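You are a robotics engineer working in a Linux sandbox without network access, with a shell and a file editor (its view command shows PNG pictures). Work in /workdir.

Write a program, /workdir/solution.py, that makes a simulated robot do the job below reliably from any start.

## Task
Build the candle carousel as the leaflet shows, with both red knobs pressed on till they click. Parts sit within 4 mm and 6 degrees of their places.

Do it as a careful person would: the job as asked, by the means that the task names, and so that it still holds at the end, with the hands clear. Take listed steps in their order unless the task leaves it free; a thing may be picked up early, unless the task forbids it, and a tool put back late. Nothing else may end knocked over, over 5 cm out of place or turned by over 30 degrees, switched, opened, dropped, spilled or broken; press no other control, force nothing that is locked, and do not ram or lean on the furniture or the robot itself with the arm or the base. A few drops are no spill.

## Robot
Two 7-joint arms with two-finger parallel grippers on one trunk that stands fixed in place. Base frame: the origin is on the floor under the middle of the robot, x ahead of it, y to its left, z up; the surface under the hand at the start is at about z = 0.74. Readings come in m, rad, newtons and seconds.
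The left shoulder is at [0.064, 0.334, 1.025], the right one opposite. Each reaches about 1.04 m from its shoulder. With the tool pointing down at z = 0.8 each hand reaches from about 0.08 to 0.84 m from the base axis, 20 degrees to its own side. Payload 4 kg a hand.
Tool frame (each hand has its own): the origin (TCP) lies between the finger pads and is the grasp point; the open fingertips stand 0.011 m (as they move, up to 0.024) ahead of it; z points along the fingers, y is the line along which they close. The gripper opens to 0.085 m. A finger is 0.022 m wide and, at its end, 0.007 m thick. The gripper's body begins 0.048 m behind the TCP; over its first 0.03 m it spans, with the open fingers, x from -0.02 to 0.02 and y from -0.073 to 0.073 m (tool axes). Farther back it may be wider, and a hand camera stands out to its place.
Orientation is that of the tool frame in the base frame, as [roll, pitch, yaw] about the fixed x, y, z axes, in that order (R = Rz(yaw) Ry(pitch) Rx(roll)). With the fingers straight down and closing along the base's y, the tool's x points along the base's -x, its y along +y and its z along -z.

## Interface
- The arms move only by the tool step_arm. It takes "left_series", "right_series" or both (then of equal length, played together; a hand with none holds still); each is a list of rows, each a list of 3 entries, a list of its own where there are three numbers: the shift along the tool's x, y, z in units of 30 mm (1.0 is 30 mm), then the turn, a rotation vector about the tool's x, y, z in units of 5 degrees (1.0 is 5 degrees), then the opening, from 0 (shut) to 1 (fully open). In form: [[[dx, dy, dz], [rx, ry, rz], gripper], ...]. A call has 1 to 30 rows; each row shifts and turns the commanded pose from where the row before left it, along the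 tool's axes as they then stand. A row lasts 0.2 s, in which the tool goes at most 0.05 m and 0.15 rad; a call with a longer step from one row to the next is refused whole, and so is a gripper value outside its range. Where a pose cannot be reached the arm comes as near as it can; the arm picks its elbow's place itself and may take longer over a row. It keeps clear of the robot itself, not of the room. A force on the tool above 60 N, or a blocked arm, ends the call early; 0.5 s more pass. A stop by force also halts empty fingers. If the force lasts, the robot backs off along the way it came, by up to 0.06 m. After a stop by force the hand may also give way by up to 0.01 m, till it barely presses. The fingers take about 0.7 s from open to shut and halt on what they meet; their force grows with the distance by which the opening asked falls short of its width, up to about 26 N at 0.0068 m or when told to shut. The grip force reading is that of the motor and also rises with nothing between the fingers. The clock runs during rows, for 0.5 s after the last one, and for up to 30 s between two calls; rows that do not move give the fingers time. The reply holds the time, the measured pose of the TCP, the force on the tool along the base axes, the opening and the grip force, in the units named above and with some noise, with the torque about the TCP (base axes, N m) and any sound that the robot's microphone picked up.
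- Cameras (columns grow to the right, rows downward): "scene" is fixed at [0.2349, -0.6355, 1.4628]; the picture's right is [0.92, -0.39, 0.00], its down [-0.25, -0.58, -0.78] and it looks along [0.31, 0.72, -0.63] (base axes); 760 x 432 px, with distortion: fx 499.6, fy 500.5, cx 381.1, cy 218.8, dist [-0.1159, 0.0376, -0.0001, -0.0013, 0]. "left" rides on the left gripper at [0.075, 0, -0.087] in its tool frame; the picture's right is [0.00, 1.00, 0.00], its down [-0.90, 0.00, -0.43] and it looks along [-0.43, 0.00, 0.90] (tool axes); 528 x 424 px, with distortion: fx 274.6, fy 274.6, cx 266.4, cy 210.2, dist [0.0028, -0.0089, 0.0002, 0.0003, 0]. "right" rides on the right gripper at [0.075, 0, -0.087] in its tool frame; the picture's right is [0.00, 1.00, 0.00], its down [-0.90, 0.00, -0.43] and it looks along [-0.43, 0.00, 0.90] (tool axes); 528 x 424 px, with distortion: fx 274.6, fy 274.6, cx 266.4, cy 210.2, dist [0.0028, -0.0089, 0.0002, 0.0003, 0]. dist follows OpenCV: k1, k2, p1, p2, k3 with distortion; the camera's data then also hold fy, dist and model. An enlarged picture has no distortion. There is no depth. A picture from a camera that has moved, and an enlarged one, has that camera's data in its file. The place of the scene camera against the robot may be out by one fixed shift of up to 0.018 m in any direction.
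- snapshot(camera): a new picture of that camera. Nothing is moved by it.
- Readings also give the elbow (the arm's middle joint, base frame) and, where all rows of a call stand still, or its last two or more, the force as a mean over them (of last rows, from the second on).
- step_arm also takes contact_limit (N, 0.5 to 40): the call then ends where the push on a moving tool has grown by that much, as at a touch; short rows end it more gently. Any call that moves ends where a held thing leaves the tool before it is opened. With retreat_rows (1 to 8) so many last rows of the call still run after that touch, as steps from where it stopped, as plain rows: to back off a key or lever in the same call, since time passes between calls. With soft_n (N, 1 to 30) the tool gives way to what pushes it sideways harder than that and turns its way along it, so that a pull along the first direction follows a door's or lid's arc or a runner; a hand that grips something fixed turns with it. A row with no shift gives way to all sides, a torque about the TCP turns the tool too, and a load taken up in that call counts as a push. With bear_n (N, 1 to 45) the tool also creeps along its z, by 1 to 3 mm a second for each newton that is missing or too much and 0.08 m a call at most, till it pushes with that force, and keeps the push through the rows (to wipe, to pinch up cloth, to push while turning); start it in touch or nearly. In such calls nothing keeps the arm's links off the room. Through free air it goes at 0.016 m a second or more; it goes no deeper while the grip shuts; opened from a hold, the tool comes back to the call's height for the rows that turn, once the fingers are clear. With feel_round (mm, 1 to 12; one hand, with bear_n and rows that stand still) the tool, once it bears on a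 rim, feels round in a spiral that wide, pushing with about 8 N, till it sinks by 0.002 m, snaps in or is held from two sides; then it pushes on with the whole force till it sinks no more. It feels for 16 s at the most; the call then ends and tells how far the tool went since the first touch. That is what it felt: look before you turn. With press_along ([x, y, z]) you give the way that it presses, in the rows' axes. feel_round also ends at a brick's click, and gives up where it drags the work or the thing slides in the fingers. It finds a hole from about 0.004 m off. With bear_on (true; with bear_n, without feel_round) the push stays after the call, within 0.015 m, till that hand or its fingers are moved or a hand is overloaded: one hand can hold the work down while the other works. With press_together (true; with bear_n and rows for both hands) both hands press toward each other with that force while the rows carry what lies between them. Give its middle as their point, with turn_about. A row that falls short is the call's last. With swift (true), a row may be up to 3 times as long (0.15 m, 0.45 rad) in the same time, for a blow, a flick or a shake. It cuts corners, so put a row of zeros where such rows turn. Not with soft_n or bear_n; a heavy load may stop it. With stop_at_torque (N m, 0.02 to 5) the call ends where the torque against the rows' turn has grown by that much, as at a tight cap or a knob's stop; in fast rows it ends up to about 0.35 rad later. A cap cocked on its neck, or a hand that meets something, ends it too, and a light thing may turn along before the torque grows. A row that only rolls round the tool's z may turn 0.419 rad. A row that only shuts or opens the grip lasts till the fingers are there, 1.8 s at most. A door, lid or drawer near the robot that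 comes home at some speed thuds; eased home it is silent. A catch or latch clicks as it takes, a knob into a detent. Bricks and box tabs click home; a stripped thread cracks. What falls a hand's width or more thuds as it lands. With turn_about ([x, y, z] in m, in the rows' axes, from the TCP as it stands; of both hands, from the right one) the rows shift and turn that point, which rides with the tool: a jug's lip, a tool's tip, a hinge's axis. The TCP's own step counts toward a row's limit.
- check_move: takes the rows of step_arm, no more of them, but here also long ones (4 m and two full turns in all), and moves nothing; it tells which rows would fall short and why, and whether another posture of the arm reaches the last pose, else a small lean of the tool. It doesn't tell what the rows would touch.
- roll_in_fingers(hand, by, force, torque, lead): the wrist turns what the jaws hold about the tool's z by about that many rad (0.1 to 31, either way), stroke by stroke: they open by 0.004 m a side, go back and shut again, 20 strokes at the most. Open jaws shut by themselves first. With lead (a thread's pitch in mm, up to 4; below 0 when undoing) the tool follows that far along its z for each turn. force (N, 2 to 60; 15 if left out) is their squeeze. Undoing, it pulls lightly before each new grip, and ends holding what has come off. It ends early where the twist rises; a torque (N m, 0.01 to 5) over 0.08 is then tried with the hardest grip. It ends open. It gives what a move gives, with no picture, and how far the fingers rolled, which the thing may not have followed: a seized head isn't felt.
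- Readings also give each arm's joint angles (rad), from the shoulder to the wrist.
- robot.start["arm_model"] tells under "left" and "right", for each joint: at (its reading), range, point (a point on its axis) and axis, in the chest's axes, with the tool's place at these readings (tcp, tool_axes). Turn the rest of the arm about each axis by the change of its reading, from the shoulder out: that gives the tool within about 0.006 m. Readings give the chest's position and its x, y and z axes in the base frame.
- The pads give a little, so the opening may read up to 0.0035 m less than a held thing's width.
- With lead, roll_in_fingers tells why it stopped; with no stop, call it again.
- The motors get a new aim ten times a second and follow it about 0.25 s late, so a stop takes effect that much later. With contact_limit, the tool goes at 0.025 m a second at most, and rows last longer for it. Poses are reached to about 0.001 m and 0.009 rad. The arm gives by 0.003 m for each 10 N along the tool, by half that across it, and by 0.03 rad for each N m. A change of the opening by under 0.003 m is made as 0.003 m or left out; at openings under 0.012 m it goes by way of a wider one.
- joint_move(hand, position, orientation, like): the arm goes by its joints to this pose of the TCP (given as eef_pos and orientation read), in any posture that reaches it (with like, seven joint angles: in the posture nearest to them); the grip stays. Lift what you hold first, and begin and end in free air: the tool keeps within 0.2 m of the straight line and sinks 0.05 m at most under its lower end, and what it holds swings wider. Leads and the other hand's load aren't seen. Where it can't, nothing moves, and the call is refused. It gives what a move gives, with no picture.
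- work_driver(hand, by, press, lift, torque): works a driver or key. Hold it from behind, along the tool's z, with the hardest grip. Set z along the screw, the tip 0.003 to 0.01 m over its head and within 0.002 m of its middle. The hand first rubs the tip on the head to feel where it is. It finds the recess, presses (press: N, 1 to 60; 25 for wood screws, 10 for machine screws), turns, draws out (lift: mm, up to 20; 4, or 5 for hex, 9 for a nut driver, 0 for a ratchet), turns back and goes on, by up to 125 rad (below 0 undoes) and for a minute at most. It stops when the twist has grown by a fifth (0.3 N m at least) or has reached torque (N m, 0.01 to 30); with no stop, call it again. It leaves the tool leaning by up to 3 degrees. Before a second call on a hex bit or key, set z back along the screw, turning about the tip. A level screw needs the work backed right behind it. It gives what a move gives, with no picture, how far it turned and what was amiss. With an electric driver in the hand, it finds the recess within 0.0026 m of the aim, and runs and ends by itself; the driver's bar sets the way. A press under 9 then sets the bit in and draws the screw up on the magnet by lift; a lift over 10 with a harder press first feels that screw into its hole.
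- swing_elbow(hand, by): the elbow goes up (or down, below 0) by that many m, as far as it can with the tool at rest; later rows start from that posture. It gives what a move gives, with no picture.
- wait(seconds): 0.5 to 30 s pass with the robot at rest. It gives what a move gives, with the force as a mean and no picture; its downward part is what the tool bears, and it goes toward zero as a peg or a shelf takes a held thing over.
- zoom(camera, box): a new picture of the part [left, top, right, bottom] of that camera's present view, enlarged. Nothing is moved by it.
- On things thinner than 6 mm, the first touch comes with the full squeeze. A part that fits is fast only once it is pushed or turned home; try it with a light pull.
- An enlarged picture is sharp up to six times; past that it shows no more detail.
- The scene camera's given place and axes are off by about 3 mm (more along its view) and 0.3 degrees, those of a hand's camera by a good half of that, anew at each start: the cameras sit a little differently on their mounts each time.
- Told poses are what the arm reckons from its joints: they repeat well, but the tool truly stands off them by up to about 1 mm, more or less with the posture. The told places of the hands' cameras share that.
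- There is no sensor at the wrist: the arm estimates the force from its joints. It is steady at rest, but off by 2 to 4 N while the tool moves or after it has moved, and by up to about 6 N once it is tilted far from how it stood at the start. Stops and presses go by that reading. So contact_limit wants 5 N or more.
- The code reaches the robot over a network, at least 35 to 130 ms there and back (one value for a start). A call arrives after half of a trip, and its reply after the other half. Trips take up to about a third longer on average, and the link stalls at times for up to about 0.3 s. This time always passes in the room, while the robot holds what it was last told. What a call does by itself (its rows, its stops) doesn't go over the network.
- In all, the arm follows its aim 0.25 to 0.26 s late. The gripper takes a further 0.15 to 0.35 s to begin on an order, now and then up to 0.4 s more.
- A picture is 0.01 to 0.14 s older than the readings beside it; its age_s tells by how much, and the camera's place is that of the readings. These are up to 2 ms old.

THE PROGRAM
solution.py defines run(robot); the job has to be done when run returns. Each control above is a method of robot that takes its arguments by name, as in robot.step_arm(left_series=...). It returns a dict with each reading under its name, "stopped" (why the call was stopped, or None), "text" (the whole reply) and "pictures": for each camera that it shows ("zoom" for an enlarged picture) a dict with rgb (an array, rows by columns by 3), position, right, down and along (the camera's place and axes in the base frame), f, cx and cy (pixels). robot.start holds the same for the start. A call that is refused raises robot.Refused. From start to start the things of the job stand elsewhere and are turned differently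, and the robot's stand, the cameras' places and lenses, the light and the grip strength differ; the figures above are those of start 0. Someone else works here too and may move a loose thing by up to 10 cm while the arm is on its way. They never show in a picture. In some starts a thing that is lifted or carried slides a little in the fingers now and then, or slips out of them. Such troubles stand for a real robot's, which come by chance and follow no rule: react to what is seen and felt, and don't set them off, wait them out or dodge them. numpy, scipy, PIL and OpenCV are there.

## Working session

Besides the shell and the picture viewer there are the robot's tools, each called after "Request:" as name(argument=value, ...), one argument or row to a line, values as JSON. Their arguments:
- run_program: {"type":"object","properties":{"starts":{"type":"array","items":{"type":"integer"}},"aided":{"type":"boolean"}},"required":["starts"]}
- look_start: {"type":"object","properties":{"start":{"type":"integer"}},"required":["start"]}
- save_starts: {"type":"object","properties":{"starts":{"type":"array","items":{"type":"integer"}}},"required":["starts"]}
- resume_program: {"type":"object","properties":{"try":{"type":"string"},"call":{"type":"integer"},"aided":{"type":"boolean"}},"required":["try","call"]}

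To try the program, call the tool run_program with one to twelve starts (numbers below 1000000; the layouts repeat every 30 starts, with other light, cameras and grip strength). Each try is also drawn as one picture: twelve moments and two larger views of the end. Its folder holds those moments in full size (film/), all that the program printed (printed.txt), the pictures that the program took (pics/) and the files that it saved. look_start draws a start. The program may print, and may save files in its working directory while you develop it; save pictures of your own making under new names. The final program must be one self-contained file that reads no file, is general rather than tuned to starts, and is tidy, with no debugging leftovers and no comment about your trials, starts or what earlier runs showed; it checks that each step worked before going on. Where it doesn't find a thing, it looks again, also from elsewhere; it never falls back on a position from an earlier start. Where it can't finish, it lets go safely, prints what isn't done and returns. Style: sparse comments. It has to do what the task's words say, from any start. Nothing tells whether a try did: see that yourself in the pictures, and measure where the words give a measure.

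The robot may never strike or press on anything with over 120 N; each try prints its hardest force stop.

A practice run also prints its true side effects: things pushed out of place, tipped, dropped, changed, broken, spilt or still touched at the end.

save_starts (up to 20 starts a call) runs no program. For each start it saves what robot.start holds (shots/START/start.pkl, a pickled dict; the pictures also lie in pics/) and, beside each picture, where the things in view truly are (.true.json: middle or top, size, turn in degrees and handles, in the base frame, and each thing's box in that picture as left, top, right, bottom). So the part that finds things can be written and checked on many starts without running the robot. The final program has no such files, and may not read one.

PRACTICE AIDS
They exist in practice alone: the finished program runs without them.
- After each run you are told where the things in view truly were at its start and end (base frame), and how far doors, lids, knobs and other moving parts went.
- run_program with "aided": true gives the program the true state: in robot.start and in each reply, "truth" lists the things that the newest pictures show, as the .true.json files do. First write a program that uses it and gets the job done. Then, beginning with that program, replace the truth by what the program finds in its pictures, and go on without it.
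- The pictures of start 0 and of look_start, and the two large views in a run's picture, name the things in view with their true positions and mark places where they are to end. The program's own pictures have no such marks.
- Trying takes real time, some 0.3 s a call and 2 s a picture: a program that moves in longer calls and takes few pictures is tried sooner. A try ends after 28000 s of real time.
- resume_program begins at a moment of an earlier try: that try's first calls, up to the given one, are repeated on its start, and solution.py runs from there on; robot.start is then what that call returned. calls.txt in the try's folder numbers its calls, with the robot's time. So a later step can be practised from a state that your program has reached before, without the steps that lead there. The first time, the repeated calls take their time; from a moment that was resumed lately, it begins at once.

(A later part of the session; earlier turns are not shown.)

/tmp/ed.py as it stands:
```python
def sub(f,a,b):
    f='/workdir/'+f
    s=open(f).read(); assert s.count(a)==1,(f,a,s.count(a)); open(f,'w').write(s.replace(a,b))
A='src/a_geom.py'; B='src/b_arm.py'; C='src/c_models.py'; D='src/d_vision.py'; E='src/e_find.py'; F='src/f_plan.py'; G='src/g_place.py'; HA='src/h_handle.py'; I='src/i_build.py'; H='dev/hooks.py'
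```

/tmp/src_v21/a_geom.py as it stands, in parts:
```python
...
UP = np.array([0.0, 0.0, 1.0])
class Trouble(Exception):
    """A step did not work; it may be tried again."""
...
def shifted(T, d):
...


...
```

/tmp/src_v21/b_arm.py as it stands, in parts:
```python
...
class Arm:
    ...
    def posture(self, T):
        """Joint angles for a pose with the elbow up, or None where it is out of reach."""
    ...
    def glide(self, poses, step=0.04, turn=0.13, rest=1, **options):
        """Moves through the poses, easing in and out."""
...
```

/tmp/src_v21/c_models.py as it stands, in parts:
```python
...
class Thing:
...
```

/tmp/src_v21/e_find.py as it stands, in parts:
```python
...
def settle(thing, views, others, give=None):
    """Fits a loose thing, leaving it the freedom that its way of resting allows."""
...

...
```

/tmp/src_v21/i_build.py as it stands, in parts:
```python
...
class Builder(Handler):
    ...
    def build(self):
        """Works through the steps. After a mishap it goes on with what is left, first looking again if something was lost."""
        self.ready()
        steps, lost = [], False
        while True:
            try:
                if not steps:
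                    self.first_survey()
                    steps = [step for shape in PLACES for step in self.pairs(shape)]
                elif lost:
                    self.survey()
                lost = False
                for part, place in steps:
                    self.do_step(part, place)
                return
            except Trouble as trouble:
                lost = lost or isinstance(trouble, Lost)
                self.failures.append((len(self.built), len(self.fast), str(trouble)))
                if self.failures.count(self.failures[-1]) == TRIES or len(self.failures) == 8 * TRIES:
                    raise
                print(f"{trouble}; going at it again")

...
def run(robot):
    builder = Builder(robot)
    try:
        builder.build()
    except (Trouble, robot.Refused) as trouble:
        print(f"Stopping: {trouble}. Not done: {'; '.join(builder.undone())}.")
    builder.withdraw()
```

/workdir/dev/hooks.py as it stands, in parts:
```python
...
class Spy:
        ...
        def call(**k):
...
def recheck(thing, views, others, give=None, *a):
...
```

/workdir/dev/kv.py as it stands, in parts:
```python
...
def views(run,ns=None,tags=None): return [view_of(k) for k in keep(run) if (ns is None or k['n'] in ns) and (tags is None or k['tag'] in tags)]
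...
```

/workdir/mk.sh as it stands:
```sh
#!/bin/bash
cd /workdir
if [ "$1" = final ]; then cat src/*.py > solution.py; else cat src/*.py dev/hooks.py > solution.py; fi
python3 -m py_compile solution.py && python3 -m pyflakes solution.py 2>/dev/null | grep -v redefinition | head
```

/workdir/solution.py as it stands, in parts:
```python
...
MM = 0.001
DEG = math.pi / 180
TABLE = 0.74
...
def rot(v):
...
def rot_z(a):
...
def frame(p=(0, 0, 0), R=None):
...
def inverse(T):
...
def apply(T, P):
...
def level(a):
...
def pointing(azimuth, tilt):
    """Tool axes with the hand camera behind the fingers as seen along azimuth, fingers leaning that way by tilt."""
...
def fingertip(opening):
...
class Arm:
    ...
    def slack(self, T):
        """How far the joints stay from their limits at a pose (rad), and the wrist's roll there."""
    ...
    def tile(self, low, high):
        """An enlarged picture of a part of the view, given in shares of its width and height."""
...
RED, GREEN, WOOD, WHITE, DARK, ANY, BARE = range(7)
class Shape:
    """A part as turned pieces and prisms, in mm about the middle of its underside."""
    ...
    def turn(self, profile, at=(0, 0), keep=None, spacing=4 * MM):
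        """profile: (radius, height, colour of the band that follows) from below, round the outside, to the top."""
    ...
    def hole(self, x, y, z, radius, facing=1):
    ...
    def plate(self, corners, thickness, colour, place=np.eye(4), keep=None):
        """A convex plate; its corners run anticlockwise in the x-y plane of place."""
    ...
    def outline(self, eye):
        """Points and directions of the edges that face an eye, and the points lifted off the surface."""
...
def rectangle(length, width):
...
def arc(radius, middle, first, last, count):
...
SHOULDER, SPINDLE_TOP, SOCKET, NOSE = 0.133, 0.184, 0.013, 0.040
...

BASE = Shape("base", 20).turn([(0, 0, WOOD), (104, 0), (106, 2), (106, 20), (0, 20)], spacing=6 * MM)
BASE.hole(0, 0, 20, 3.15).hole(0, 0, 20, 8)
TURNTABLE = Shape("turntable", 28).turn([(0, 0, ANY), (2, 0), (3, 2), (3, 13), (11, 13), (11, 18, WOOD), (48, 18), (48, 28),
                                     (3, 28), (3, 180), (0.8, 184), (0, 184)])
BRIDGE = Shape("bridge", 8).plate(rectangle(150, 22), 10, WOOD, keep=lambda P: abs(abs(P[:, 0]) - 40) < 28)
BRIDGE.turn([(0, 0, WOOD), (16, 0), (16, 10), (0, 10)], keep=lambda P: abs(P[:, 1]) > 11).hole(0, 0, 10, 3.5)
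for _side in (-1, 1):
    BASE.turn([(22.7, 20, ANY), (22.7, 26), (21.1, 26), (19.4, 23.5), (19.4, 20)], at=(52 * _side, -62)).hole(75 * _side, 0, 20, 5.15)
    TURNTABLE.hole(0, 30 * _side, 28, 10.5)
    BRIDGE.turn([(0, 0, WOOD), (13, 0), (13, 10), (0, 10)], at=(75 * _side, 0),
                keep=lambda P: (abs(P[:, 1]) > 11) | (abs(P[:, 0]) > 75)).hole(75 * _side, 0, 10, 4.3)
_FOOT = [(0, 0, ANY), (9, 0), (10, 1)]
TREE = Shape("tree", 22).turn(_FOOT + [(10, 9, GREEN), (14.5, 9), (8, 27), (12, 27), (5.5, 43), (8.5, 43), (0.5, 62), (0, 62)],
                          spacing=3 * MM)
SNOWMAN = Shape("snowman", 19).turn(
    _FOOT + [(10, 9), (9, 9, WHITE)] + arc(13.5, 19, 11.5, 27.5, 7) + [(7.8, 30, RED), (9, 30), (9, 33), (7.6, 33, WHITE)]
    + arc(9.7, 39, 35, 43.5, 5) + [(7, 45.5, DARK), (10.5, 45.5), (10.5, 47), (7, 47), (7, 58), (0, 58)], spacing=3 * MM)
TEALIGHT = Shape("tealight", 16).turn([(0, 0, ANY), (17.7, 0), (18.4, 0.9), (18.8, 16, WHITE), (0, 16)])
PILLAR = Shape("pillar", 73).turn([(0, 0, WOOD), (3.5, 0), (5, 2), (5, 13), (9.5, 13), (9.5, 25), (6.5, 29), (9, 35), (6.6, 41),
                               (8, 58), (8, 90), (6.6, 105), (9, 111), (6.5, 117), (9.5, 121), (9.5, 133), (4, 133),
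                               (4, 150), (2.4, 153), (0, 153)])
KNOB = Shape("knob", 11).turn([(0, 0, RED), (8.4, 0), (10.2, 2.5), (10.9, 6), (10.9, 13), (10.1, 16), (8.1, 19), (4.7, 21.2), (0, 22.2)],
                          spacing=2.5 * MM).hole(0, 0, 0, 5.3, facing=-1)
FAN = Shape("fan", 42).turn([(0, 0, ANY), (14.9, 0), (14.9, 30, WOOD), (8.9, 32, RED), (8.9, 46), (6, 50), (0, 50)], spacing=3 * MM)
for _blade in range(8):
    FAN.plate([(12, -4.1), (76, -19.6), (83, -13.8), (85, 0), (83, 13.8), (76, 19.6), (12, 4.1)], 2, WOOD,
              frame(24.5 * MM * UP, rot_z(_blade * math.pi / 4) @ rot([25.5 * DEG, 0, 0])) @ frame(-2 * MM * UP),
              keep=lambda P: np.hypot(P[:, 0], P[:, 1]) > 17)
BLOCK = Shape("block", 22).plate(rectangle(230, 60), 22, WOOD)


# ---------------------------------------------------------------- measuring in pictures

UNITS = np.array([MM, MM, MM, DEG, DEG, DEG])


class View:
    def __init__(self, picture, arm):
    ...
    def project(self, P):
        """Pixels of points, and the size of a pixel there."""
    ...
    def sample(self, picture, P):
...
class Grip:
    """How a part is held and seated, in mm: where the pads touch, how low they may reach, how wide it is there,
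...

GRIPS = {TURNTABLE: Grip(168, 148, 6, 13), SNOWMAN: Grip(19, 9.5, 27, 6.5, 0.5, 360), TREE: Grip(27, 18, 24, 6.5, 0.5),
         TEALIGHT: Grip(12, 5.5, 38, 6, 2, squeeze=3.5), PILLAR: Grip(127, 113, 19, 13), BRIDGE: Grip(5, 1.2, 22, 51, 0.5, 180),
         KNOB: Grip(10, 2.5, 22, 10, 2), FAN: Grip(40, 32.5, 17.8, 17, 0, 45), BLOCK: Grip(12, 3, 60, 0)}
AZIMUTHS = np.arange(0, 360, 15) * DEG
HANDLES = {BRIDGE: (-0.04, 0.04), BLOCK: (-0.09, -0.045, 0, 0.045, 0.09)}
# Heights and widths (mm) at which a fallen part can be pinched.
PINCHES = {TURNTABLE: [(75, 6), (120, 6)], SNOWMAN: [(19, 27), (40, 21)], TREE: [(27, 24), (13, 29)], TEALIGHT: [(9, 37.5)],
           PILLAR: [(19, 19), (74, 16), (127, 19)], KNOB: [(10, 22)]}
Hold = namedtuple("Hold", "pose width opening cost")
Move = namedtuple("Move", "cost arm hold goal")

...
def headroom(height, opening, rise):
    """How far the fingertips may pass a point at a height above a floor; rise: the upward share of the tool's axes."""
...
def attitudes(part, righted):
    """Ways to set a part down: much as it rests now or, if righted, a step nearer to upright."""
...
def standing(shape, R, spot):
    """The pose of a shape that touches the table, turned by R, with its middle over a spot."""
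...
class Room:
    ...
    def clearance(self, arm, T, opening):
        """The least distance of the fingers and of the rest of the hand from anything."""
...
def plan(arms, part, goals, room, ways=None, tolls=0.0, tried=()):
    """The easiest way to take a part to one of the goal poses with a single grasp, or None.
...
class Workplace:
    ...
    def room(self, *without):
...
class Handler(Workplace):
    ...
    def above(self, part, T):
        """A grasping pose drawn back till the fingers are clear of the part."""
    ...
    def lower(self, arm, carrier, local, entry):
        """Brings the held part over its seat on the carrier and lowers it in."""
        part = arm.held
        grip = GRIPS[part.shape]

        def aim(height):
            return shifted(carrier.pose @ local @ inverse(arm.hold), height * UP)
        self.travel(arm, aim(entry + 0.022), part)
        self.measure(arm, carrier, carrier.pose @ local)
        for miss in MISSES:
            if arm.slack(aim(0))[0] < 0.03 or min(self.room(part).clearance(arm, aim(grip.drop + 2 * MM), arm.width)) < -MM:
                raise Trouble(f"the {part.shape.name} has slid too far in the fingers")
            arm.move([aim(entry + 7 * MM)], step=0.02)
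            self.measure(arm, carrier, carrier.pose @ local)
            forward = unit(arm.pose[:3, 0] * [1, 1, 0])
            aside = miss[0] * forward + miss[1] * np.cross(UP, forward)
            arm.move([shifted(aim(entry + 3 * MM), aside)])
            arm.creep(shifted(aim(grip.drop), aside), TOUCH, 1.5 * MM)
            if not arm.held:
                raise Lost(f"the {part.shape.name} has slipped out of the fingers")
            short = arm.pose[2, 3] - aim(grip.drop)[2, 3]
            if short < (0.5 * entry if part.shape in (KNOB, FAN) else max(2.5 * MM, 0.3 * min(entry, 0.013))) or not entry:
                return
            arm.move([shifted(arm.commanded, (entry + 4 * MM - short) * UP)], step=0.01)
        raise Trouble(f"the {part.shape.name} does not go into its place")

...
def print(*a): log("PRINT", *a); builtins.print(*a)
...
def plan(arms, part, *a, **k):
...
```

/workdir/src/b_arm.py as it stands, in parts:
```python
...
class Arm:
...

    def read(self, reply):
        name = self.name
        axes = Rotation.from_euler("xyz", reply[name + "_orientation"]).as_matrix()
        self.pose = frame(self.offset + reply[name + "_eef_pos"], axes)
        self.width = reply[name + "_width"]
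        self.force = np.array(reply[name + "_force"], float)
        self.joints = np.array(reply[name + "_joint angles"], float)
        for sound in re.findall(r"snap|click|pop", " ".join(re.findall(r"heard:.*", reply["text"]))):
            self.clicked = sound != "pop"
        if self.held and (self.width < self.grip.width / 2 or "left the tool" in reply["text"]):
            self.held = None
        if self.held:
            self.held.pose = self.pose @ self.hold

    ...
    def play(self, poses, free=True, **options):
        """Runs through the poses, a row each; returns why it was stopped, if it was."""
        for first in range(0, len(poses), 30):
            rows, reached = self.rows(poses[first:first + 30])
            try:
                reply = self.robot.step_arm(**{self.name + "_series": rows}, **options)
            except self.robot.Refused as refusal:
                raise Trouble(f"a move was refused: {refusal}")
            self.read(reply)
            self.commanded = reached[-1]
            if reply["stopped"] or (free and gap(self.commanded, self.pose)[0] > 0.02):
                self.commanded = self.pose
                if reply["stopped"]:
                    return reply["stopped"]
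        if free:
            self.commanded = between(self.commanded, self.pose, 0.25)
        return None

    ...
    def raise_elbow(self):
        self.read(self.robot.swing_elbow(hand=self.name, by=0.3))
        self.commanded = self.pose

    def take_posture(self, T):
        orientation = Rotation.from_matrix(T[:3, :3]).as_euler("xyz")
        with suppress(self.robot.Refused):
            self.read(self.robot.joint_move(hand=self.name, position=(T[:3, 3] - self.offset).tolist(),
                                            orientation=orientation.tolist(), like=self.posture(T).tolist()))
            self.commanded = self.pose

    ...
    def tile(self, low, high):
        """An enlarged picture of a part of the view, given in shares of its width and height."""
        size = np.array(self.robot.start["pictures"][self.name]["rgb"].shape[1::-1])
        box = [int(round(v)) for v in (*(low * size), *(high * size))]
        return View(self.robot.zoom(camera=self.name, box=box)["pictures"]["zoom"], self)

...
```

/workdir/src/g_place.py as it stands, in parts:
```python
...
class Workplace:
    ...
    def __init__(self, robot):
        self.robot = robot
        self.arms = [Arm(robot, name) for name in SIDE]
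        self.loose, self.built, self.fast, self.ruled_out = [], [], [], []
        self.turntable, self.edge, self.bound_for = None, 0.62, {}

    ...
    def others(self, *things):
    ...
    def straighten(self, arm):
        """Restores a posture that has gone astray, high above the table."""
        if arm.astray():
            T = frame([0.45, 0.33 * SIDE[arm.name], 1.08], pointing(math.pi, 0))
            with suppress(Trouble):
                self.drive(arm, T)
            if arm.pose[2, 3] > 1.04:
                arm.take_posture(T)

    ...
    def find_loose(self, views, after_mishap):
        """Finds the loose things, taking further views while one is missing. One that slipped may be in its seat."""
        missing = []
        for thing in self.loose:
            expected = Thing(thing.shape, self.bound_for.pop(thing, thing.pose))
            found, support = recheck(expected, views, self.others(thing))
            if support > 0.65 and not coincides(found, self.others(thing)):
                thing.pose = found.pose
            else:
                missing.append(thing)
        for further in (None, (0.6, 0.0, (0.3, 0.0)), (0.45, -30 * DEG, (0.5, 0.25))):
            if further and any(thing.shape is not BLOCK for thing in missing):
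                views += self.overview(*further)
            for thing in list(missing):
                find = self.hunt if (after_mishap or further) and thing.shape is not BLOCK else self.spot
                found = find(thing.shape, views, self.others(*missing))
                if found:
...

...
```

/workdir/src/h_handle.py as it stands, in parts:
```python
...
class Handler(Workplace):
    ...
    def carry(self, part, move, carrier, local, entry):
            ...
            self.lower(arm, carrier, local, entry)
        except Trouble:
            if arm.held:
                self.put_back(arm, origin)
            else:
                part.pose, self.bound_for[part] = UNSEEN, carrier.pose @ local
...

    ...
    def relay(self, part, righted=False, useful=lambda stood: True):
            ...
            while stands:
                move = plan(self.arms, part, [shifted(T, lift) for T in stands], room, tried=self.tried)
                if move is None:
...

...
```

View /workdir/runs/028_start70/film.png

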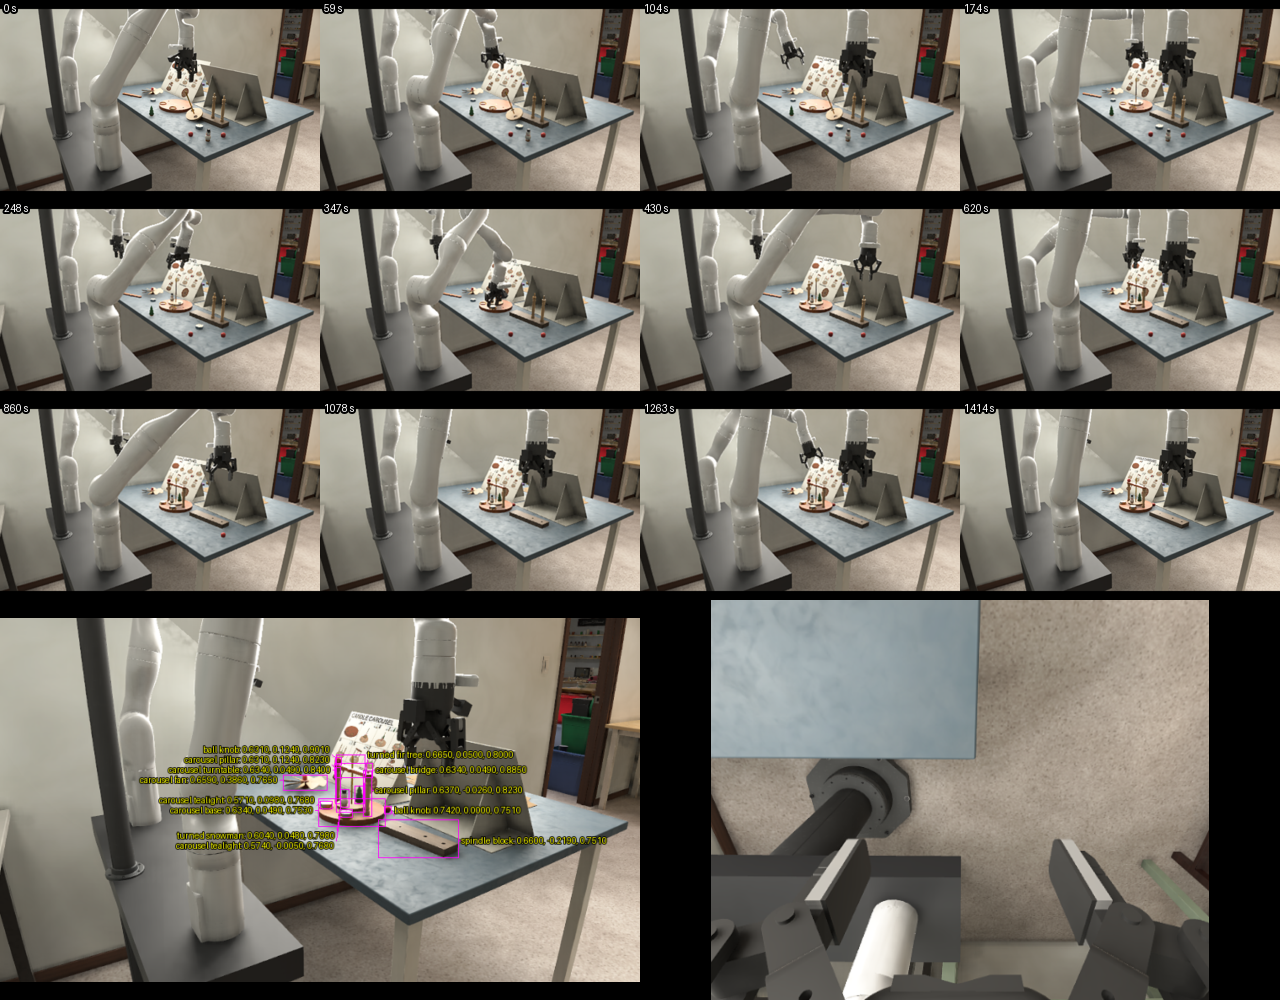

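```bash
cd /workdir && PYTHONPATH=/tmp python3 - <<'E'
from ed import *
sub(G,'''            expected = Thing(thing.shape, self.bound_for.pop(thing, thing.pose))
            found, support = recheck(expected, views, self.others(thing))
''','''            if thing in self.bound_for:
                found, support = settle(Thing(thing.shape, self.bound_for.pop(thing)), views, self.others(thing))
            else:
                found, support = recheck(thing, views, self.others(thing))
''')
sub(B,'''    def read(self, reply):
''','''    def call(self, control, **arguments):
        try:
            return getattr(self.robot, control)(**arguments)
        except self.robot.Refused as refusal:
            raise Trouble(f"{control} was refused: {refusal}") from refusal

    def read(self, reply):
''')
sub(B,'''            try:
                reply = self.robot.step_arm(**{self.name + "_series": rows}, **options)
            except self.robot.Refused as refusal:
                raise Trouble(f"a move was refused: {refusal}")
''','''            reply = self.call("step_arm", **{self.name + "_series": rows}, **options)
''')
sub(B,'''self.read(self.robot.swing_elbow(hand=self.name, by=0.3))''','''self.read(self.call("swing_elbow", hand=self.name, by=0.3))''')
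sub(B,'''        with suppress(self.robot.Refused):
            self.read(self.robot.joint_move(hand=self.name, position=(T[:3, 3] - self.offset).tolist(),
                                            orientation=orientation.tolist(), like=self.posture(T).tolist()))
''','''        with suppress(Trouble):
            self.read(self.call("joint_move", hand=self.name, position=(T[:3, 3] - self.offset).tolist(),
                                orientation=orientation.tolist(), like=self.posture(T).tolist()))
''')
sub(B,'''self.robot.zoom(camera=self.name, box=box)''','''self.call("zoom", camera=self.name, box=box)''')
sub(I,'''            except Trouble:
                arm.glide([shifted(arm.commanded, 0.08 * UP)], contact_limit=15)
''','''            except Trouble:
                with suppress(Trouble):
                    arm.glide([shifted(arm.commanded, 0.08 * UP)], contact_limit=15)
''')
sub(I,'''except (Trouble, robot.Refused) as trouble:''','''except Trouble as trouble:''')
sub(G,'''        self.robot = robot
        self.arms''','''        self.arms''')
E
grep -n "self.robot\b" src/*.py | cut -c1-140; awk 'length>120 {print FILENAME":"FNR": "$0}' src/*.py; for f in src/*.py; do echo $f; head -3 $f | cat -A | cut -c1-50; tail -3 $f | cat -A | cut -c1-50; done | head -80
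```

```text
src/b_arm.py:48:        self.robot, self.name = robot, name
src/b_arm.py:59:            return getattr(self.robot, control)(**arguments)
src/b_arm.py:60:        except self.robot.Refused as refusal:
src/b_arm.py:215:        size = np.array(self.robot.start["pictures"][self.name]["rgb"].shape[1::-1])
src/b_arm.py:221:        lens = self.robot.start["pictures"][self.name]
src/c_models.py:72:         self.solids.append((np.vstack([sides, up, -up]), np.append(limits, [up @ corners[0] + thickness, -up @ corners[0]])))
src/c_models.py:99:                     found.append((start + t * run, np.tile(run / length, (count, 1)), np.tile(nr * out + nz * UP, (count, 1))))
src/c_models.py:164: TURNTABLE = Shape("turntable", 28).turn([(0, 0, ANY), (2, 0), (3, 2), (3, 13), (11, 13), (11, 18, WOOD), (48, 18), (48, 28),
src/c_models.py:169:     BASE.turn([(22.7, 20, ANY), (22.7, 26), (21.1, 26), (19.4, 23.5), (19.4, 20)], at=(52 * _side, -62)).hole(75 * _side, 0, 20, 5.15)
src/c_models.py:174: TREE = Shape("tree", 22).turn(_FOOT + [(10, 9, GREEN), (14.5, 9), (8, 27), (12, 27), (5.5, 43), (8.5, 43), (0.5, 62), (0, 62)],
src/c_models.py:177:     _FOOT + [(10, 9), (9, 9, WHITE)] + arc(13.5, 19, 11.5, 27.5, 7) + [(7.8, 30, RED), (9, 30), (9, 33), (7.6, 33, WHITE)]
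src/c_models.py:178:     + arc(9.7, 39, 35, 43.5, 5) + [(7, 45.5, DARK), (10.5, 45.5), (10.5, 47), (7, 47), (7, 58), (0, 58)], spacing=3 * MM)
src/c_models.py:180: PILLAR = Shape("pillar", 73).turn([(0, 0, WOOD), (3.5, 0), (5, 2), (5, 13), (9.5, 13), (9.5, 25), (6.5, 29), (9, 35), (6.6, 41),
src/c_models.py:183: KNOB = Shape("knob", 11).turn([(0, 0, RED), (8.4, 0), (10.2, 2.5), (10.9, 6), (10.9, 13), (10.1, 16), (8.1, 19), (4.7, 21.2), (0, 22.2)],
src/c_models.py:185: FAN = Shape("fan", 42).turn([(0, 0, ANY), (14.9, 0), (14.9, 30, WOOD), (8.9, 32, RED), (8.9, 46), (6, 50), (0, 50)], spacing=3 * MM)
src/d_vision.py:72:         coarse = cv2.resize(np.dstack([tones * table[..., None], table]), None, fx=0.125, fy=0.125, interpolation=cv2.INTER_AREA)
src/d_vision.py:76:         pale = expit((self.rgb.max(-1) - np.float32(222)) / 6) * expit((light + warmth - 0.2) / 0.04) * expit((0.3 - r - b) / 0.05)
src/d_vision.py:77:         wood = expit((warmth - 0.27) / 0.04) * expit((-b - 0.1) / 0.03) * expit((r - 0.03) / 0.04) * expit((0.5 - r - b) / 0.08)
src/d_vision.py:107:         """The direction of the edge at each pixel as the cosine and sine of twice its angle, shorter where it is faint."""
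src/d_vision.py:157:             outlines.append((view, apply(inverse(F), P[pick]), np.column_stack([x * x - y * y, 2 * x * y]), np.median(view.project(P)[1])))
src/e_find.py:89:     """The snowman turned till its nose, which points along its -y, lies on the warmest spot round it in a view from above."""
src/e_find.py:91:     P = apply(snowman.pose, [[r * MM * level(a - math.pi / 2) + NOSE * UP for r in (11, 11.5, 12, 12.5)] for a in spins])
src/e_find.py:128:     """The knob, which looks much alike from all sides, turned till its silhouettes and its dark hole match the views."""
src/e_find.py:145:             hole, skin = (view.sample(view.rgb[..., 0], P) for P in (middle - KNOB.middle * turns[..., 2], middle + 0.8 * rim))
src/e_find.py:238:         low, high = np.maximum(self.corners[0] + 0.015, centre[:2] - reach), np.minimum(self.corners[1], centre[:2] + reach)
src/e_find.py:281:         """The likeliest place of the shape if it may have fallen any way, also onto other things, and how sure that is."""
src/e_find.py:283:         nearest = cKDTree(np.vstack([other.points for other in self.others])).query(seeds, distance_upper_bound=0.025)[0]
src/f_plan.py:16:          TEALIGHT: Grip(12, 5.5, 38, 6, 2, squeeze=3.5), PILLAR: Grip(127, 113, 19, 13), BRIDGE: Grip(5, 1.2, 22, 51, 0.5, 180),
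src/f_plan.py:21: PINCHES = {TURNTABLE: [(75, 6), (120, 6)], SNOWMAN: [(19, 27), (40, 21)], TREE: [(27, 24), (13, 29)], TEALIGHT: [(9, 37.5)],
src/f_plan.py:56:                 depth = min(headroom(apply(part.pose, contact)[2] - TABLE - shift * rise[0], opening, rise), seated, 18 * MM)
src/f_plan.py:58:                     yield Hold(frame(contact - R @ [shift, 0, fingertip(grip.width) - depth], R), grip.width, opening, 0.0)
src/f_plan.py:65:     ways = [(height * MM, width * MM, pointing(azimuth, tilt * DEG), shift * MM, 0.0) for height, width in PINCHES[part.shape]
src/h_handle.py:84:             if arm.slack(aim(0))[0] < 0.03 or min(self.room(part).clearance(arm, aim(grip.drop + 2 * MM), arm.width)) < -MM:
src/h_handle.py:95:             if short < (0.5 * entry if part.shape in (KNOB, FAN) else max(2.5 * MM, 0.3 * min(entry, 0.013))) or not entry:
src/i_build.py:25:         """Works through the steps. After a mishap it goes on with what is left, first looking again if something was lost."""
src/i_build.py:66:                 return plan(self.arms, thing, [shifted(standing(thing.shape, R, spot), lift) for R in attitudes(thing, True)], room)
src/i_build.py:172:         """Turns the figure's pocket toward a hand, which has to lean to keep off the spindle, and sets the figure in."""
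src/i_build.py:214:         return left + ["a knob has not clicked" for thing in self.built if thing.shape is KNOB and thing not in self.fast]
src/a_geom.py
"""Builds the candle carousel: turntable, figures,
import math$
import re$
    return out$
$
$
src/b_arm.py
# ------------------------------------------------
$
UPPER_ARM, FOREARM, WRIST = 0.421, 0.314, 0.31$
        return self.tile(middle - half, middle + h
$
$
src/c_models.py
# ------------------------------------------------
$
RED, GREEN, WOOD, WHITE, DARK, ANY, BARE = range(7
BLOCK = Shape("block", 22).plate(rectangle(230, 60
$
$
src/d_vision.py
# ------------------------------------------------
$
UNITS = np.array([MM, MM, MM, DEG, DEG, DEG])$
    arm.camera_error, T = unpack(result.x)$
    arm.adjust(flat[:3, 3] - T[:3, 3])$
    return frame(flat[:3, 3], rot_z(heading(T[:3, 
src/e_find.py
$
$
# ------------------------------------------------
            either_way = [(1.0, thing.pose), (1.0,
            tumbled = surest(tumbled, self.likelie
        return tumbled if tumbled[1] > laid[1] + 0
src/f_plan.py
$
$
# ------------------------------------------------
        if cost < best.cost:$
            best = Move(cost, arm, hold, index)$
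    return best if best.arm else None$
src/g_place.py
$
$
# ------------------------------------------------
        found = self.spot(thing.shape, [view], sel
        thing.pose = found.pose if found else UNSE
        return found is not None$
src/h_handle.py
$
$
# ------------------------------------------------
        self.let_go(move.arm, block)$
        self.confirm(move.arm, block)$
        return True$
src/i_build.py
$
$
# ------------------------------------------------
    except Trouble as trouble:$
        print(f"Stopping: {trouble}. Not done: {';
    builder.withdraw()$
```

```bash
cd /workdir && cp -r src /tmp/src_v22 && PYTHONPATH=/tmp python3 - <<'E'
from ed import *
sub(C,'''        self.solids.append((np.vstack([sides, up, -up]), np.append(limits, [up @ corners[0] + thickness, -up @ corners[0]])))
''','''        underside = up @ corners[0]
        self.solids.append((np.vstack([sides, up, -up]), np.append(limits, [underside + thickness, -underside])))
''')
sub(C,'''                    found.append((start + t * run, np.tile(run / length, (count, 1)), np.tile(nr * out + nz * UP, (count, 1))))
''','''                    found.append(np.broadcast_arrays(start + t * run, run / length, nr * out + nz * UP))
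''')
s=open(C).read()
i=s.index('BASE = Shape("base"')
s=s[:i]+'''BASE = Shape("base", 20).turn([(0, 0, WOOD), (104, 0), (106, 2), (106, 20), (0, 20)], spacing=6 * MM)
BASE.hole(0, 0, 20, 3.15).hole(0, 0, 20, 8)
TURNTABLE = Shape("turntable", 28).turn(
    [(0, 0, ANY), (2, 0), (3, 2), (3, 13), (11, 13), (11, 18, WOOD), (48, 18), (48, 28), (3, 28), (3, 180), (0.8, 184),
     (0, 184)])
BRIDGE = Shape("bridge", 8).plate(rectangle(150, 22), 10, WOOD, keep=lambda P: abs(abs(P[:, 0]) - 40) < 28)
BRIDGE.turn([(0, 0, WOOD), (16, 0), (16, 10), (0, 10)], keep=lambda P: abs(P[:, 1]) > 11).hole(0, 0, 10, 3.5)
for _side in (-1, 1):
    BASE.turn([(22.7, 20, ANY), (22.7, 26), (21.1, 26), (19.4, 23.5), (19.4, 20)], at=(52 * _side, -62))
    BASE.hole(75 * _side, 0, 20, 5.15)
    TURNTABLE.hole(0, 30 * _side, 28, 10.5)
    BRIDGE.turn([(0, 0, WOOD), (13, 0), (13, 10), (0, 10)], at=(75 * _side, 0),
                keep=lambda P: (abs(P[:, 1]) > 11) | (abs(P[:, 0]) > 75)).hole(75 * _side, 0, 10, 4.3)
_FOOT = [(0, 0, ANY), (9, 0), (10, 1)]
TREE = Shape("tree", 22).turn(
    _FOOT + [(10, 9, GREEN), (14.5, 9), (8, 27), (12, 27), (5.5, 43), (8.5, 43), (0.5, 62), (0, 62)], spacing=3 * MM)
SNOWMAN = Shape("snowman", 19).turn(
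    _FOOT + [(10, 9), (9, 9, WHITE)] + arc(13.5, 19, 11.5, 27.5, 7)
    + [(7.8, 30, RED), (9, 30), (9, 33), (7.6, 33, WHITE)] + arc(9.7, 39, 35, 43.5, 5)
    + [(7, 45.5, DARK), (10.5, 45.5), (10.5, 47), (7, 47), (7, 58), (0, 58)], spacing=3 * MM)
TEALIGHT = Shape("tealight", 16).turn([(0, 0, ANY), (17.7, 0), (18.4, 0.9), (18.8, 16, WHITE), (0, 16)])
PILLAR = Shape("pillar", 73).turn(
    [(0, 0, WOOD), (3.5, 0), (5, 2), (5, 13), (9.5, 13), (9.5, 25), (6.5, 29), (9, 35), (6.6, 41), (8, 58), (8, 90),
     (6.6, 105), (9, 111), (6.5, 117), (9.5, 121), (9.5, 133), (4, 133), (4, 150), (2.4, 153), (0, 153)])
KNOB = Shape("knob", 11).turn(
    [(0, 0, RED), (8.4, 0), (10.2, 2.5), (10.9, 6), (10.9, 13), (10.1, 16), (8.1, 19), (4.7, 21.2), (0, 22.2)],
    spacing=2.5 * MM).hole(0, 0, 0, 5.3, facing=-1)
FAN = Shape("fan", 42).turn(
    [(0, 0, ANY), (14.9, 0), (14.9, 30, WOOD), (8.9, 32, RED), (8.9, 46), (6, 50), (0, 50)], spacing=3 * MM)
for _blade in range(8):
    FAN.plate([(12, -4.1), (76, -19.6), (83, -13.8), (85, 0), (83, 13.8), (76, 19.6), (12, 4.1)], 2, WOOD,
              frame(24.5 * MM * UP, rot_z(_blade * math.pi / 4) @ rot([25.5 * DEG, 0, 0])) @ frame(-2 * MM * UP),
              keep=lambda P: np.hypot(P[:, 0], P[:, 1]) > 17)
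BLOCK = Shape("block", 22).plate(rectangle(230, 60), 22, WOOD)


'''
open(C,'w').write(s)
sub(D,'''        coarse = cv2.resize(np.dstack([tones * table[..., None], table]), None, fx=0.125, fy=0.125, interpolation=cv2.INTER_AREA)
''','''        weighted = np.dstack([tones * table[..., None], table])
        coarse = cv2.resize(weighted, None, fx=0.125, fy=0.125, interpolation=cv2.INTER_AREA)
''')
sub(D,'''        pale = expit((self.rgb.max(-1) - np.float32(222)) / 6) * expit((light + warmth - 0.2) / 0.04) * expit((0.3 - r - b) / 0.05)
        wood = expit((warmth - 0.27) / 0.04) * expit((-b - 0.1) / 0.03) * expit((r - 0.03) / 0.04) * expit((0.5 - r - b) / 0.08)
''','''        glare = expit((self.rgb.max(-1) - np.float32(222)) / 6)
        pale = glare * expit((light + warmth - 0.2) / 0.04) * expit((0.3 - r - b) / 0.05)
        warm = expit((warmth - 0.27) / 0.04) * expit((-b - 0.1) / 0.03) * expit((r - 0.03) / 0.04)
        wood = warm * expit((0.5 - r - b) / 0.08)
''')
sub(D,'''"""The direction of the edge at each pixel as the cosine and sine of twice its angle, shorter where it is faint."""''','''"""The edge at each pixel as the cosine and sine of twice its angle, shorter where it is faint."""''')
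sub(D,'''            outlines.append((view, apply(inverse(F), P[pick]), np.column_stack([x * x - y * y, 2 * x * y]), np.median(view.project(P)[1])))
''','''            bearing = np.column_stack([x * x - y * y, 2 * x * y])
            outlines.append((view, apply(inverse(F), P[pick]), bearing, np.median(view.project(P)[1])))
''')
sub(E,'''"""The snowman turned till its nose, which points along its -y, lies on the warmest spot round it in a view from above."""''','''"""The snowman turned till its nose, along its -y, lies on the warmest spot round it in a view from above."""''')
sub(E,'''    P = apply(snowman.pose, [[r * MM * level(a - math.pi / 2) + NOSE * UP for r in (11, 11.5, 12, 12.5)] for a in spins])
''','''    radii = np.array([11, 11.5, 12, 12.5]) * MM
    P = apply(snowman.pose, [np.outer(radii, level(a - math.pi / 2)) + NOSE * UP for a in spins])
''')
sub(E,'''"""The knob, which looks much alike from all sides, turned till its silhouettes and its dark hole match the views."""''','''"""The knob, much alike from all sides, turned till its silhouettes and its dark hole match the views."""''')
sub(E,'''            hole, skin = (view.sample(view.rgb[..., 0], P) for P in (middle - KNOB.middle * turns[..., 2], middle + 0.8 * rim))
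''','''            hole = view.sample(view.rgb[..., 0], middle - KNOB.middle * turns[..., 2])
            skin = view.sample(view.rgb[..., 0], middle + 0.8 * rim)
''')
sub(E,'''        low, high = np.maximum(self.corners[0] + 0.015, centre[:2] - reach), np.minimum(self.corners[1], centre[:2] + reach)
''','''        low = np.maximum(self.corners[0] + 0.015, centre[:2] - reach)
        high = np.minimum(self.corners[1], centre[:2] + reach)
''')
sub(E,'''"""The likeliest place of the shape if it may have fallen any way, also onto other things, and how sure that is."""''','''"""The likeliest place of the shape if it fell any way, also onto other things, and how sure that is."""''')
sub(E,'''        nearest = cKDTree(np.vstack([other.points for other in self.others])).query(seeds, distance_upper_bound=0.025)[0]
''','''        props = cKDTree(np.vstack([other.points for other in self.others]))
        nearest = props.query(seeds, distance_upper_bound=0.025)[0]
''')
s=open(F).read()
i=s.index('GRIPS = {'); j=s.index('AZIMUTHS =')
s=s[:i]+'''GRIPS = {TURNTABLE: Grip(168, 148, 6, 13),
         SNOWMAN: Grip(19, 9.5, 27, 6.5, drop=0.5, period=360),
         TREE: Grip(27, 18, 24, 6.5, drop=0.5),
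         TEALIGHT: Grip(12, 5.5, 38, 6, drop=2, squeeze=3.5),
         PILLAR: Grip(127, 113, 19, 13),
         BRIDGE: Grip(5, 1.2, 22, 51, drop=0.5, period=180),
         KNOB: Grip(10, 2.5, 22, 10, drop=2),
         FAN: Grip(40, 32.5, 17.8, 17, period=45),
         BLOCK: Grip(12, 3, 60, 0)}
'''+s[j:]
open(F,'w').write(s)
sub(F,'''TREE: [(27, 24), (13, 29)], TEALIGHT: [(9, 37.5)],
           PILLAR''','''TREE: [(27, 24), (13, 29)],
           TEALIGHT: [(9, 37.5)], PILLAR''')
sub(F,'''                depth = min(headroom(apply(part.pose, contact)[2] - TABLE - shift * rise[0], opening, rise), seated, 18 * MM)
                if depth > 2 * MM:
                    yield Hold(frame(contact - R @ [shift, 0, fingertip(grip.width) - depth], R), grip.width, opening, 0.0)
''','''                height = apply(part.pose, contact)[2] - TABLE - shift * rise[0]
                depth = min(headroom(height, opening, rise), seated, 18 * MM)
                if depth > 2 * MM:
                    T = frame(contact - R @ [shift, 0, fingertip(grip.width) - depth], R)
                    yield Hold(T, grip.width, opening, 0.0)
''')
sub(F,'''    ways = [(height * MM, width * MM, pointing(azimuth, tilt * DEG), shift * MM, 0.0) for height, width in PINCHES[part.shape]
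            for tilt in range(-180, 180, 15) for shift in (-4, 0, 4) for azimuth in azimuths]
''','''    ways = [(height * MM, width * MM, pointing(azimuth, tilt * DEG), shift * MM, 0.0)
            for height, width in PINCHES[part.shape]
            for tilt in range(-180, 180, 15) for shift in (-4, 0, 4) for azimuth in azimuths]
''')
sub(HA,'''            if arm.slack(aim(0))[0] < 0.03 or min(self.room(part).clearance(arm, aim(grip.drop + 2 * MM), arm.width)) < -MM:
''','''            clearance = min(self.room(part).clearance(arm, aim(grip.drop + 2 * MM), arm.width))
            if arm.slack(aim(0))[0] < 0.03 or clearance < -MM:
''')
sub(HA,'''            if short < (0.5 * entry if part.shape in (KNOB, FAN) else max(2.5 * MM, 0.3 * min(entry, 0.013))) or not entry:
''','''            if short < allowance or not entry:
''')
sub(HA,'''        grip = GRIPS[part.shape]

        def aim''','''        grip = GRIPS[part.shape]
        allowance = 0.5 * entry if part.shape in (KNOB, FAN) else max(2.5 * MM, 0.3 * min(entry, SOCKET))

        def aim''')
sub(I,'''"""Works through the steps. After a mishap it goes on with what is left, first looking again if something was lost."""''','''"""Works through the steps. After a mishap it goes on with the rest, looking again if something was lost."""''')
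sub(I,'''                return plan(self.arms, thing, [shifted(standing(thing.shape, R, spot), lift) for R in attitudes(thing, True)], room)
''','''                stands = [shifted(standing(thing.shape, R, spot), lift) for R in attitudes(thing, True)]
                return plan(self.arms, thing, stands, room)
''')
sub(I,'''"""Turns the figure's pocket toward a hand, which has to lean to keep off the spindle, and sets the figure in."""''','''"""Turns the figure's pocket toward a hand, which leans to keep off the spindle, and sets the figure in."""''')
sub(I,'''        return left + ["a knob has not clicked" for thing in self.built if thing.shape is KNOB and thing not in self.fast]
''','''        knobs = [thing for thing in self.built if thing.shape is KNOB]
        return left + ["a knob has not clicked" for knob in knobs if knob not in self.fast]
''')
E
awk 'length>120 {print FILENAME":"FNR": "$0}' src/*.py; ./mk.sh final; python3 -m pycodestyle --max-line-length=120 solution.py 2>&1 | head; cat /tmp/src_v22/*.py > /tmp/old_sol.py; python3 - <<'E'
import sys; sys.path[:0]=['/tmp','/workdir']
import old_sol as o, solution as n, numpy as np
for k in "BASE TURNTABLE BRIDGE TREE SNOWMAN TEALIGHT PILLAR KNOB FAN BLOCK".split():
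    a,b=getattr(o,k),getattr(n,k)
    eye=np.array([.1,.2,.3])
    ok=all(np.array_equal(getattr(a,f),getattr(b,f)) for f in ("bands","edges","skin")) and all(np.allclose(x,y) for x,y in zip(a.outline(eye),b.outline(eye))) and all(np.allclose(x[1],y[1]) for x,y in zip(a.solids,b.solids))
    g=k=="BASE" or all(np.array_equal(v,getattr(n.GRIPS[b],f)) for f,v in vars(o.GRIPS[a]).items())
    print(k,ok,g,end="; ")
E
echo; python3 - <<'E'
import re,ast
s=open('/workdir/solution.py').read()
t=ast.parse(s)
names=set()
for n in ast.walk(t):
    if isinstance(n,(ast.FunctionDef,ast.ClassDef)): names.add(n.name)
    if isinstance(n,ast.Name) and isinstance(n.ctx,ast.Store): names.add(n.id)
    if isinstance(n,ast.Attribute) and isinstance(n.ctx,ast.Store): names.add(n.attr)
print([n for n in names if len(re.findall(r'\b'+n+r'\b',s))<2])
print(len(s.splitlines()))
E
```

```text
python3.13: No module named pycodestyle
BASE True True; TURNTABLE True True; BRIDGE True True; TREE True True; SNOWMAN True True; TEALIGHT True True; PILLAR True True; KNOB True True; FAN True True; BLOCK True True; 
[]
2019
```

Request:
run_program(
  starts=[73,75,76],
)

```text
start 73: the program ran to its end; ended at 958 s after 521 calls; force stops 0; side effects: none; picture: runs/029_start73/film.png
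truly, at the start (base frame, m): carousel base middle [0.627, 0.093, 0.753], turned -88.0 degrees; carousel turntable middle [0.536, -0.164, 0.827], turned 120.0 degrees; turned fir tree middle [0.41, -0.322, 0.771], turned -100.0 degrees; turned snowman middle [0.457, -0.218, 0.769], turned 40.0 degrees; carousel pillar middle [0.653, -0.255, 0.825], turned -86.0 degrees; carousel pillar middle [0.657, -0.315, 0.825], turned -86.0 degrees; carousel bridge middle [0.5, 0.362, 0.745], turned 78.0 degrees; carousel fan middle [0.651, 0.324, 0.765], turned 4.0 degrees; carousel tealight middle [0.437, 0.226, 0.748], turned -54.0 degrees; carousel tealight middle [0.442, 0.12, 0.748], turned 9.0 degrees; ball knob middle [0.532, -0.336, 0.751], turned 141.0 degrees; ball knob middle [0.557, -0.244, 0.751], turned 158.0 degrees; spindle block middle [0.651, -0.225, 0.751], turned -86.0 degrees; carousel leaflet middle [0.88, 0.314, 0.873], turned -91.0 degrees
truly, at the end (base frame, m): carousel base middle [0.628, 0.093, 0.753], turned -88.0 degrees; carousel turntable middle [0.628, 0.093, 0.84], turned -89.0 degrees; turned fir tree middle [0.658, 0.094, 0.8], turned -173.0 degrees; turned snowman middle [0.598, 0.092, 0.798], turned -89.0 degrees; carousel pillar middle [0.625, 0.168, 0.823], turned -53.0 degrees; carousel pillar middle [0.629, 0.018, 0.823], turned -56.0 degrees; carousel bridge middle [0.627, 0.093, 0.885], turned 91.0 degrees; carousel fan middle [0.627, 0.093, 0.939], turned -44.0 degrees; carousel tealight middle [0.564, 0.143, 0.768], turned -69.0 degrees; carousel tealight middle [0.568, 0.04, 0.768], turned 24.0 degrees; ball knob middle [0.629, 0.018, 0.901], turned 158.0 degrees; ball knob middle [0.625, 0.168, 0.901], turned -171.0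 degrees; spindle block middle [0.651, -0.225, 0.751], turned -86.0 degrees
truly, parts that move: brown pizza box right side turns from 90 (shut) to 0 (open) degrees: 0 at the start, 0 to 0 on the way, 0 at the end
the turntable is not where it was expected; going at it again
the turntable is not where it was expected; going at it again
the fan has slipped out of the fingers; going at it again

start 75: the program ran to its end; ended at 760 s after 411 calls; force stops 0; side effects: none; picture: runs/029_start75/film.png
truly, at the start (base frame, m): carousel base middle [0.598, 0.173, 0.753], turned -88.0 degrees; carousel turntable middle [0.621, -0.07, 0.828], turned 72.0 degrees; turned fir tree middle [0.624, -0.327, 0.771], turned 141.0 degrees; turned snowman middle [0.501, -0.343, 0.769], turned -52.0 degrees; carousel pillar middle [0.696, -0.162, 0.825], turned -90.0 degrees; carousel pillar middle [0.695, -0.222, 0.825], turned -90.0 degrees; carousel bridge middle [0.49, 0.512, 0.745], turned 89.0 degrees; carousel fan middle [0.648, 0.448, 0.765], turned -74.0 degrees; carousel tealight middle [0.441, 0.334, 0.748], turned -132.0 degrees; carousel tealight middle [0.482, 0.011, 0.748], turned -10.0 degrees; ball knob middle [0.446, 0.147, 0.751], turned -23.0 degrees; ball knob middle [0.544, -0.075, 0.751], turned 163.0 degrees; spindle block middle [0.696, -0.132, 0.751], turned -90.0 degrees
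truly, at the end (base frame, m): carousel base middle [0.598, 0.173, 0.753], turned -88.0 degrees; carousel turntable middle [0.598, 0.174, 0.84], turned -87.0 degrees; turned fir tree middle [0.628, 0.175, 0.8], turned 6.0 degrees; turned snowman middle [0.568, 0.172, 0.798], turned -86.0 degrees; carousel pillar middle [0.595, 0.248, 0.823], turned -73.0 degrees; carousel bridge middle [0.598, 0.174, 0.885], turned 92.0 degrees; carousel fan middle [0.598, 0.173, 0.939], turned -86.0 degrees; carousel tealight middle [0.533, 0.222, 0.768], turned -145.0 degrees; carousel tealight middle [0.539, 0.119, 0.768], turned 7.0 degrees; ball knob middle [0.595, 0.248, 0.901], turned -5.0 degrees; ball knob middle [0.601, 0.099, 0.901], turned 177.0 degrees
truly, parts that move: brown pizza box right lid wing turns from 90 (shut) to 0 (open) degrees: 0 at the start, 0 to 0 on the way, 0 at the end
the knob is not where it was expected; going at it again

start 76: the program ran to its end; ended at 646 s after 374 calls; force stops 0; side effects: none; picture: runs/029_start76/film.png
truly, at the start (base frame, m): carousel base middle [0.639, -0.011, 0.753], turned -88.0 degrees; carousel turntable middle [0.536, -0.289, 0.832], turned 81.0 degrees; turned fir tree middle [0.594, -0.471, 0.771], turned 136.0 degrees; turned snowman middle [0.441, -0.217, 0.769], turned 0.0 degrees; carousel pillar middle [0.681, -0.297, 0.825], turned -79.0 degrees; carousel pillar middle [0.692, -0.355, 0.825], turned -79.0 degrees; carousel bridge middle [0.491, 0.235, 0.745], turned 77.0 degrees; carousel fan middle [0.645, 0.215, 0.765], turned -81.0 degrees; carousel tealight middle [0.441, -0.028, 0.748], turned -7.0 degrees; carousel tealight middle [0.443, 0.045, 0.748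], turned 134.0 degrees; ball knob middle [0.545, -0.185, 0.751], turned 103.0 degrees; ball knob middle [0.412, -0.293, 0.751], turned -62.0 degrees; spindle block middle [0.675, -0.267, 0.751], turned -79.0 degrees; carousel leaflet middle [0.879, 0.185, 0.873], turned -91.0 degrees; box leaflet middle [0.861, -0.28, 0.873], turned 90.0 degrees
truly, at the end (base frame, m): carousel base middle [0.639, -0.011, 0.753], turned -88.0 degrees; carousel turntable middle [0.639, -0.01, 0.84], turned 92.0 degrees; turned fir tree middle [0.669, -0.01, 0.8], turned 33.0 degrees; turned snowman middle [0.609, -0.012, 0.798], turned -89.0 degrees; carousel pillar middle [0.637, 0.064, 0.823], turned -46.0 degrees; carousel pillar middle [0.642, -0.085, 0.823], turned -46.0 degrees; carousel bridge middle [0.639, -0.011, 0.885], turned 92.0 degrees; carousel fan middle [0.639, -0.011, 0.939], turned -88.0 degrees; carousel tealight middle [0.579, -0.064, 0.768], turned 8.0 degrees; carousel tealight middle [0.576, 0.039, 0.768], turned 122.0 degrees; ball knob middle [0.637, 0.064, 0.901], turned 119.0 degrees; ball knob middle [0.642, -0.085, 0.901], turned -46.0 degrees; spindle block middle [0.674, -0.267, 0.751], turned -79.0 degrees
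truly, parts that move: brown pizza box right back ear turns from 90 (shut) to 0 (open) degrees: 0 at the start, 0 to 0 on the way, 0 at the end; brown pizza box right side turns from 90 (shut) to 0 (open) degrees: 0 at the start, 0 to 0 on the way, 0 at the end; brown pizza box right lid wing turns from 90 (shut) to 0 (open) degrees: 0 at the start, 0 to 0 on the way, 0 at the end
```

```bash
cd /workdir; ls runs/029_start73 runs/029_start73/pics | head -60; sed -n 48,135p runs/029_start73/calls.txt | cut -c1-120; cat runs/029_start73/printed.txt
```

```text
runs/029_start73:
calls.txt
film
film.png
pics
printed.txt
solution.py

runs/029_start73/pics:
000_left.json
000_left.png
000_right.json
000_right.png
000_scene.json
000_scene.png
011_zoom.json
011_zoom.png
012_zoom.json
012_zoom.png
016_zoom.json
016_zoom.png
017_zoom.json
017_zoom.png
022_zoom.json
022_zoom.png
023_zoom.json
023_zoom.png
025_zoom.json
025_zoom.png
026_zoom.json
026_zoom.png
032_zoom.json
032_zoom.png
034_zoom.json
034_zoom.png
037_zoom.json
037_zoom.png
042_zoom.json
042_zoom.png
045_zoom.json
045_zoom.png
051_zoom.json
051_zoom.png
055_zoom.json
055_zoom.png
058_zoom.json
058_zoom.png
063_zoom.json
063_zoom.png
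066_zoom.json
066_zoom.png
070_zoom.json
070_zoom.png
074_zoom.json
074_zoom.png
079_zoom.json
079_zoom.png
083_zoom.json
083_zoom.png
087_zoom.json
48 101.3 s step_arm
49 104.3 s step_arm
50 105.2 s step_arm
51 105.3 s zoom
52 108.3 s step_arm
53 108.3 s zoom
54 137.1 s step_arm
55 138.7 s step_arm
56 138.7 s zoom
57 140.4 s step_arm
58 142.0 s step_arm
59 142.9 s step_arm
60 143.0 s zoom
61 152.5 s step_arm
62 153.4 s step_arm
63 155.0 s step_arm
64 155.0 s zoom
65 156.7 s step_arm
66 158.3 s step_arm
67 159.2 s step_arm
68 159.3 s zoom
69 163.8 s step_arm
70 165.4 s step_arm
71 165.4 s zoom
72 166.5 s step_arm
73 169.1 s step_arm
74 170.2 s step_arm
75 171.6 s step_arm
76 172.9 s step_arm
77 174.5 s step_arm
78 178.0 s step_arm
79 179.0 s step_arm
80 179.0 s zoom
81 180.5 s step_arm
82 180.6 s zoom
83 181.6 s step_arm
84 184.4 s step_arm
85 185.5 s step_arm
86 186.9 s step_arm
87 188.4 s step_arm
88 188.5 s zoom
89 190.5 s step_arm
90 192.7 s step_arm
91 193.6 s step_arm
92 193.7 s zoom
93 195.2 s step_arm
94 197.9 s step_arm
95 199.7 s step_arm
96 199.8 s zoom
97 206.8 s step_arm
98 211.7 s step_arm
99 213.1 s step_arm
100 214.0 s step_arm
101 216.6 s step_arm
102 217.8 s step_arm
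103 219.1 s step_arm
104 225.7 s step_arm
105 226.8 s step_arm
106 228.2 s step_arm
107 229.9 s step_arm
108 230.0 s zoom
109 231.4 s step_arm
110 234.2 s step_arm
111 235.5 s step_arm
112 236.5 s step_arm
113 239.0 s step_arm
114 240.4 s step_arm
115 241.7 s step_arm
116 242.7 s step_arm
117 244.0 s step_arm
118 245.4 s step_arm
119 247.1 s step_arm
120 247.2 s zoom
121 248.6 s step_arm
122 254.3 s step_arm
123 255.2 s step_arm
124 258.2 s step_arm
125 260.4 s step_arm
126 260.4 s zoom
127 261.5 s step_arm
128 264.5 s step_arm
129 265.8 s step_arm
130 267.0 s step_arm
131 268.4 s step_arm
132 269.9 s step_arm
133 273.9 s step_arm
134 274.8 s step_arm
135 274.9 s zoom
the turntable is not where it was expected; going at it again
the turntable is not where it was expected; going at it again
the fan has slipped out of the fingers; going at it again
```

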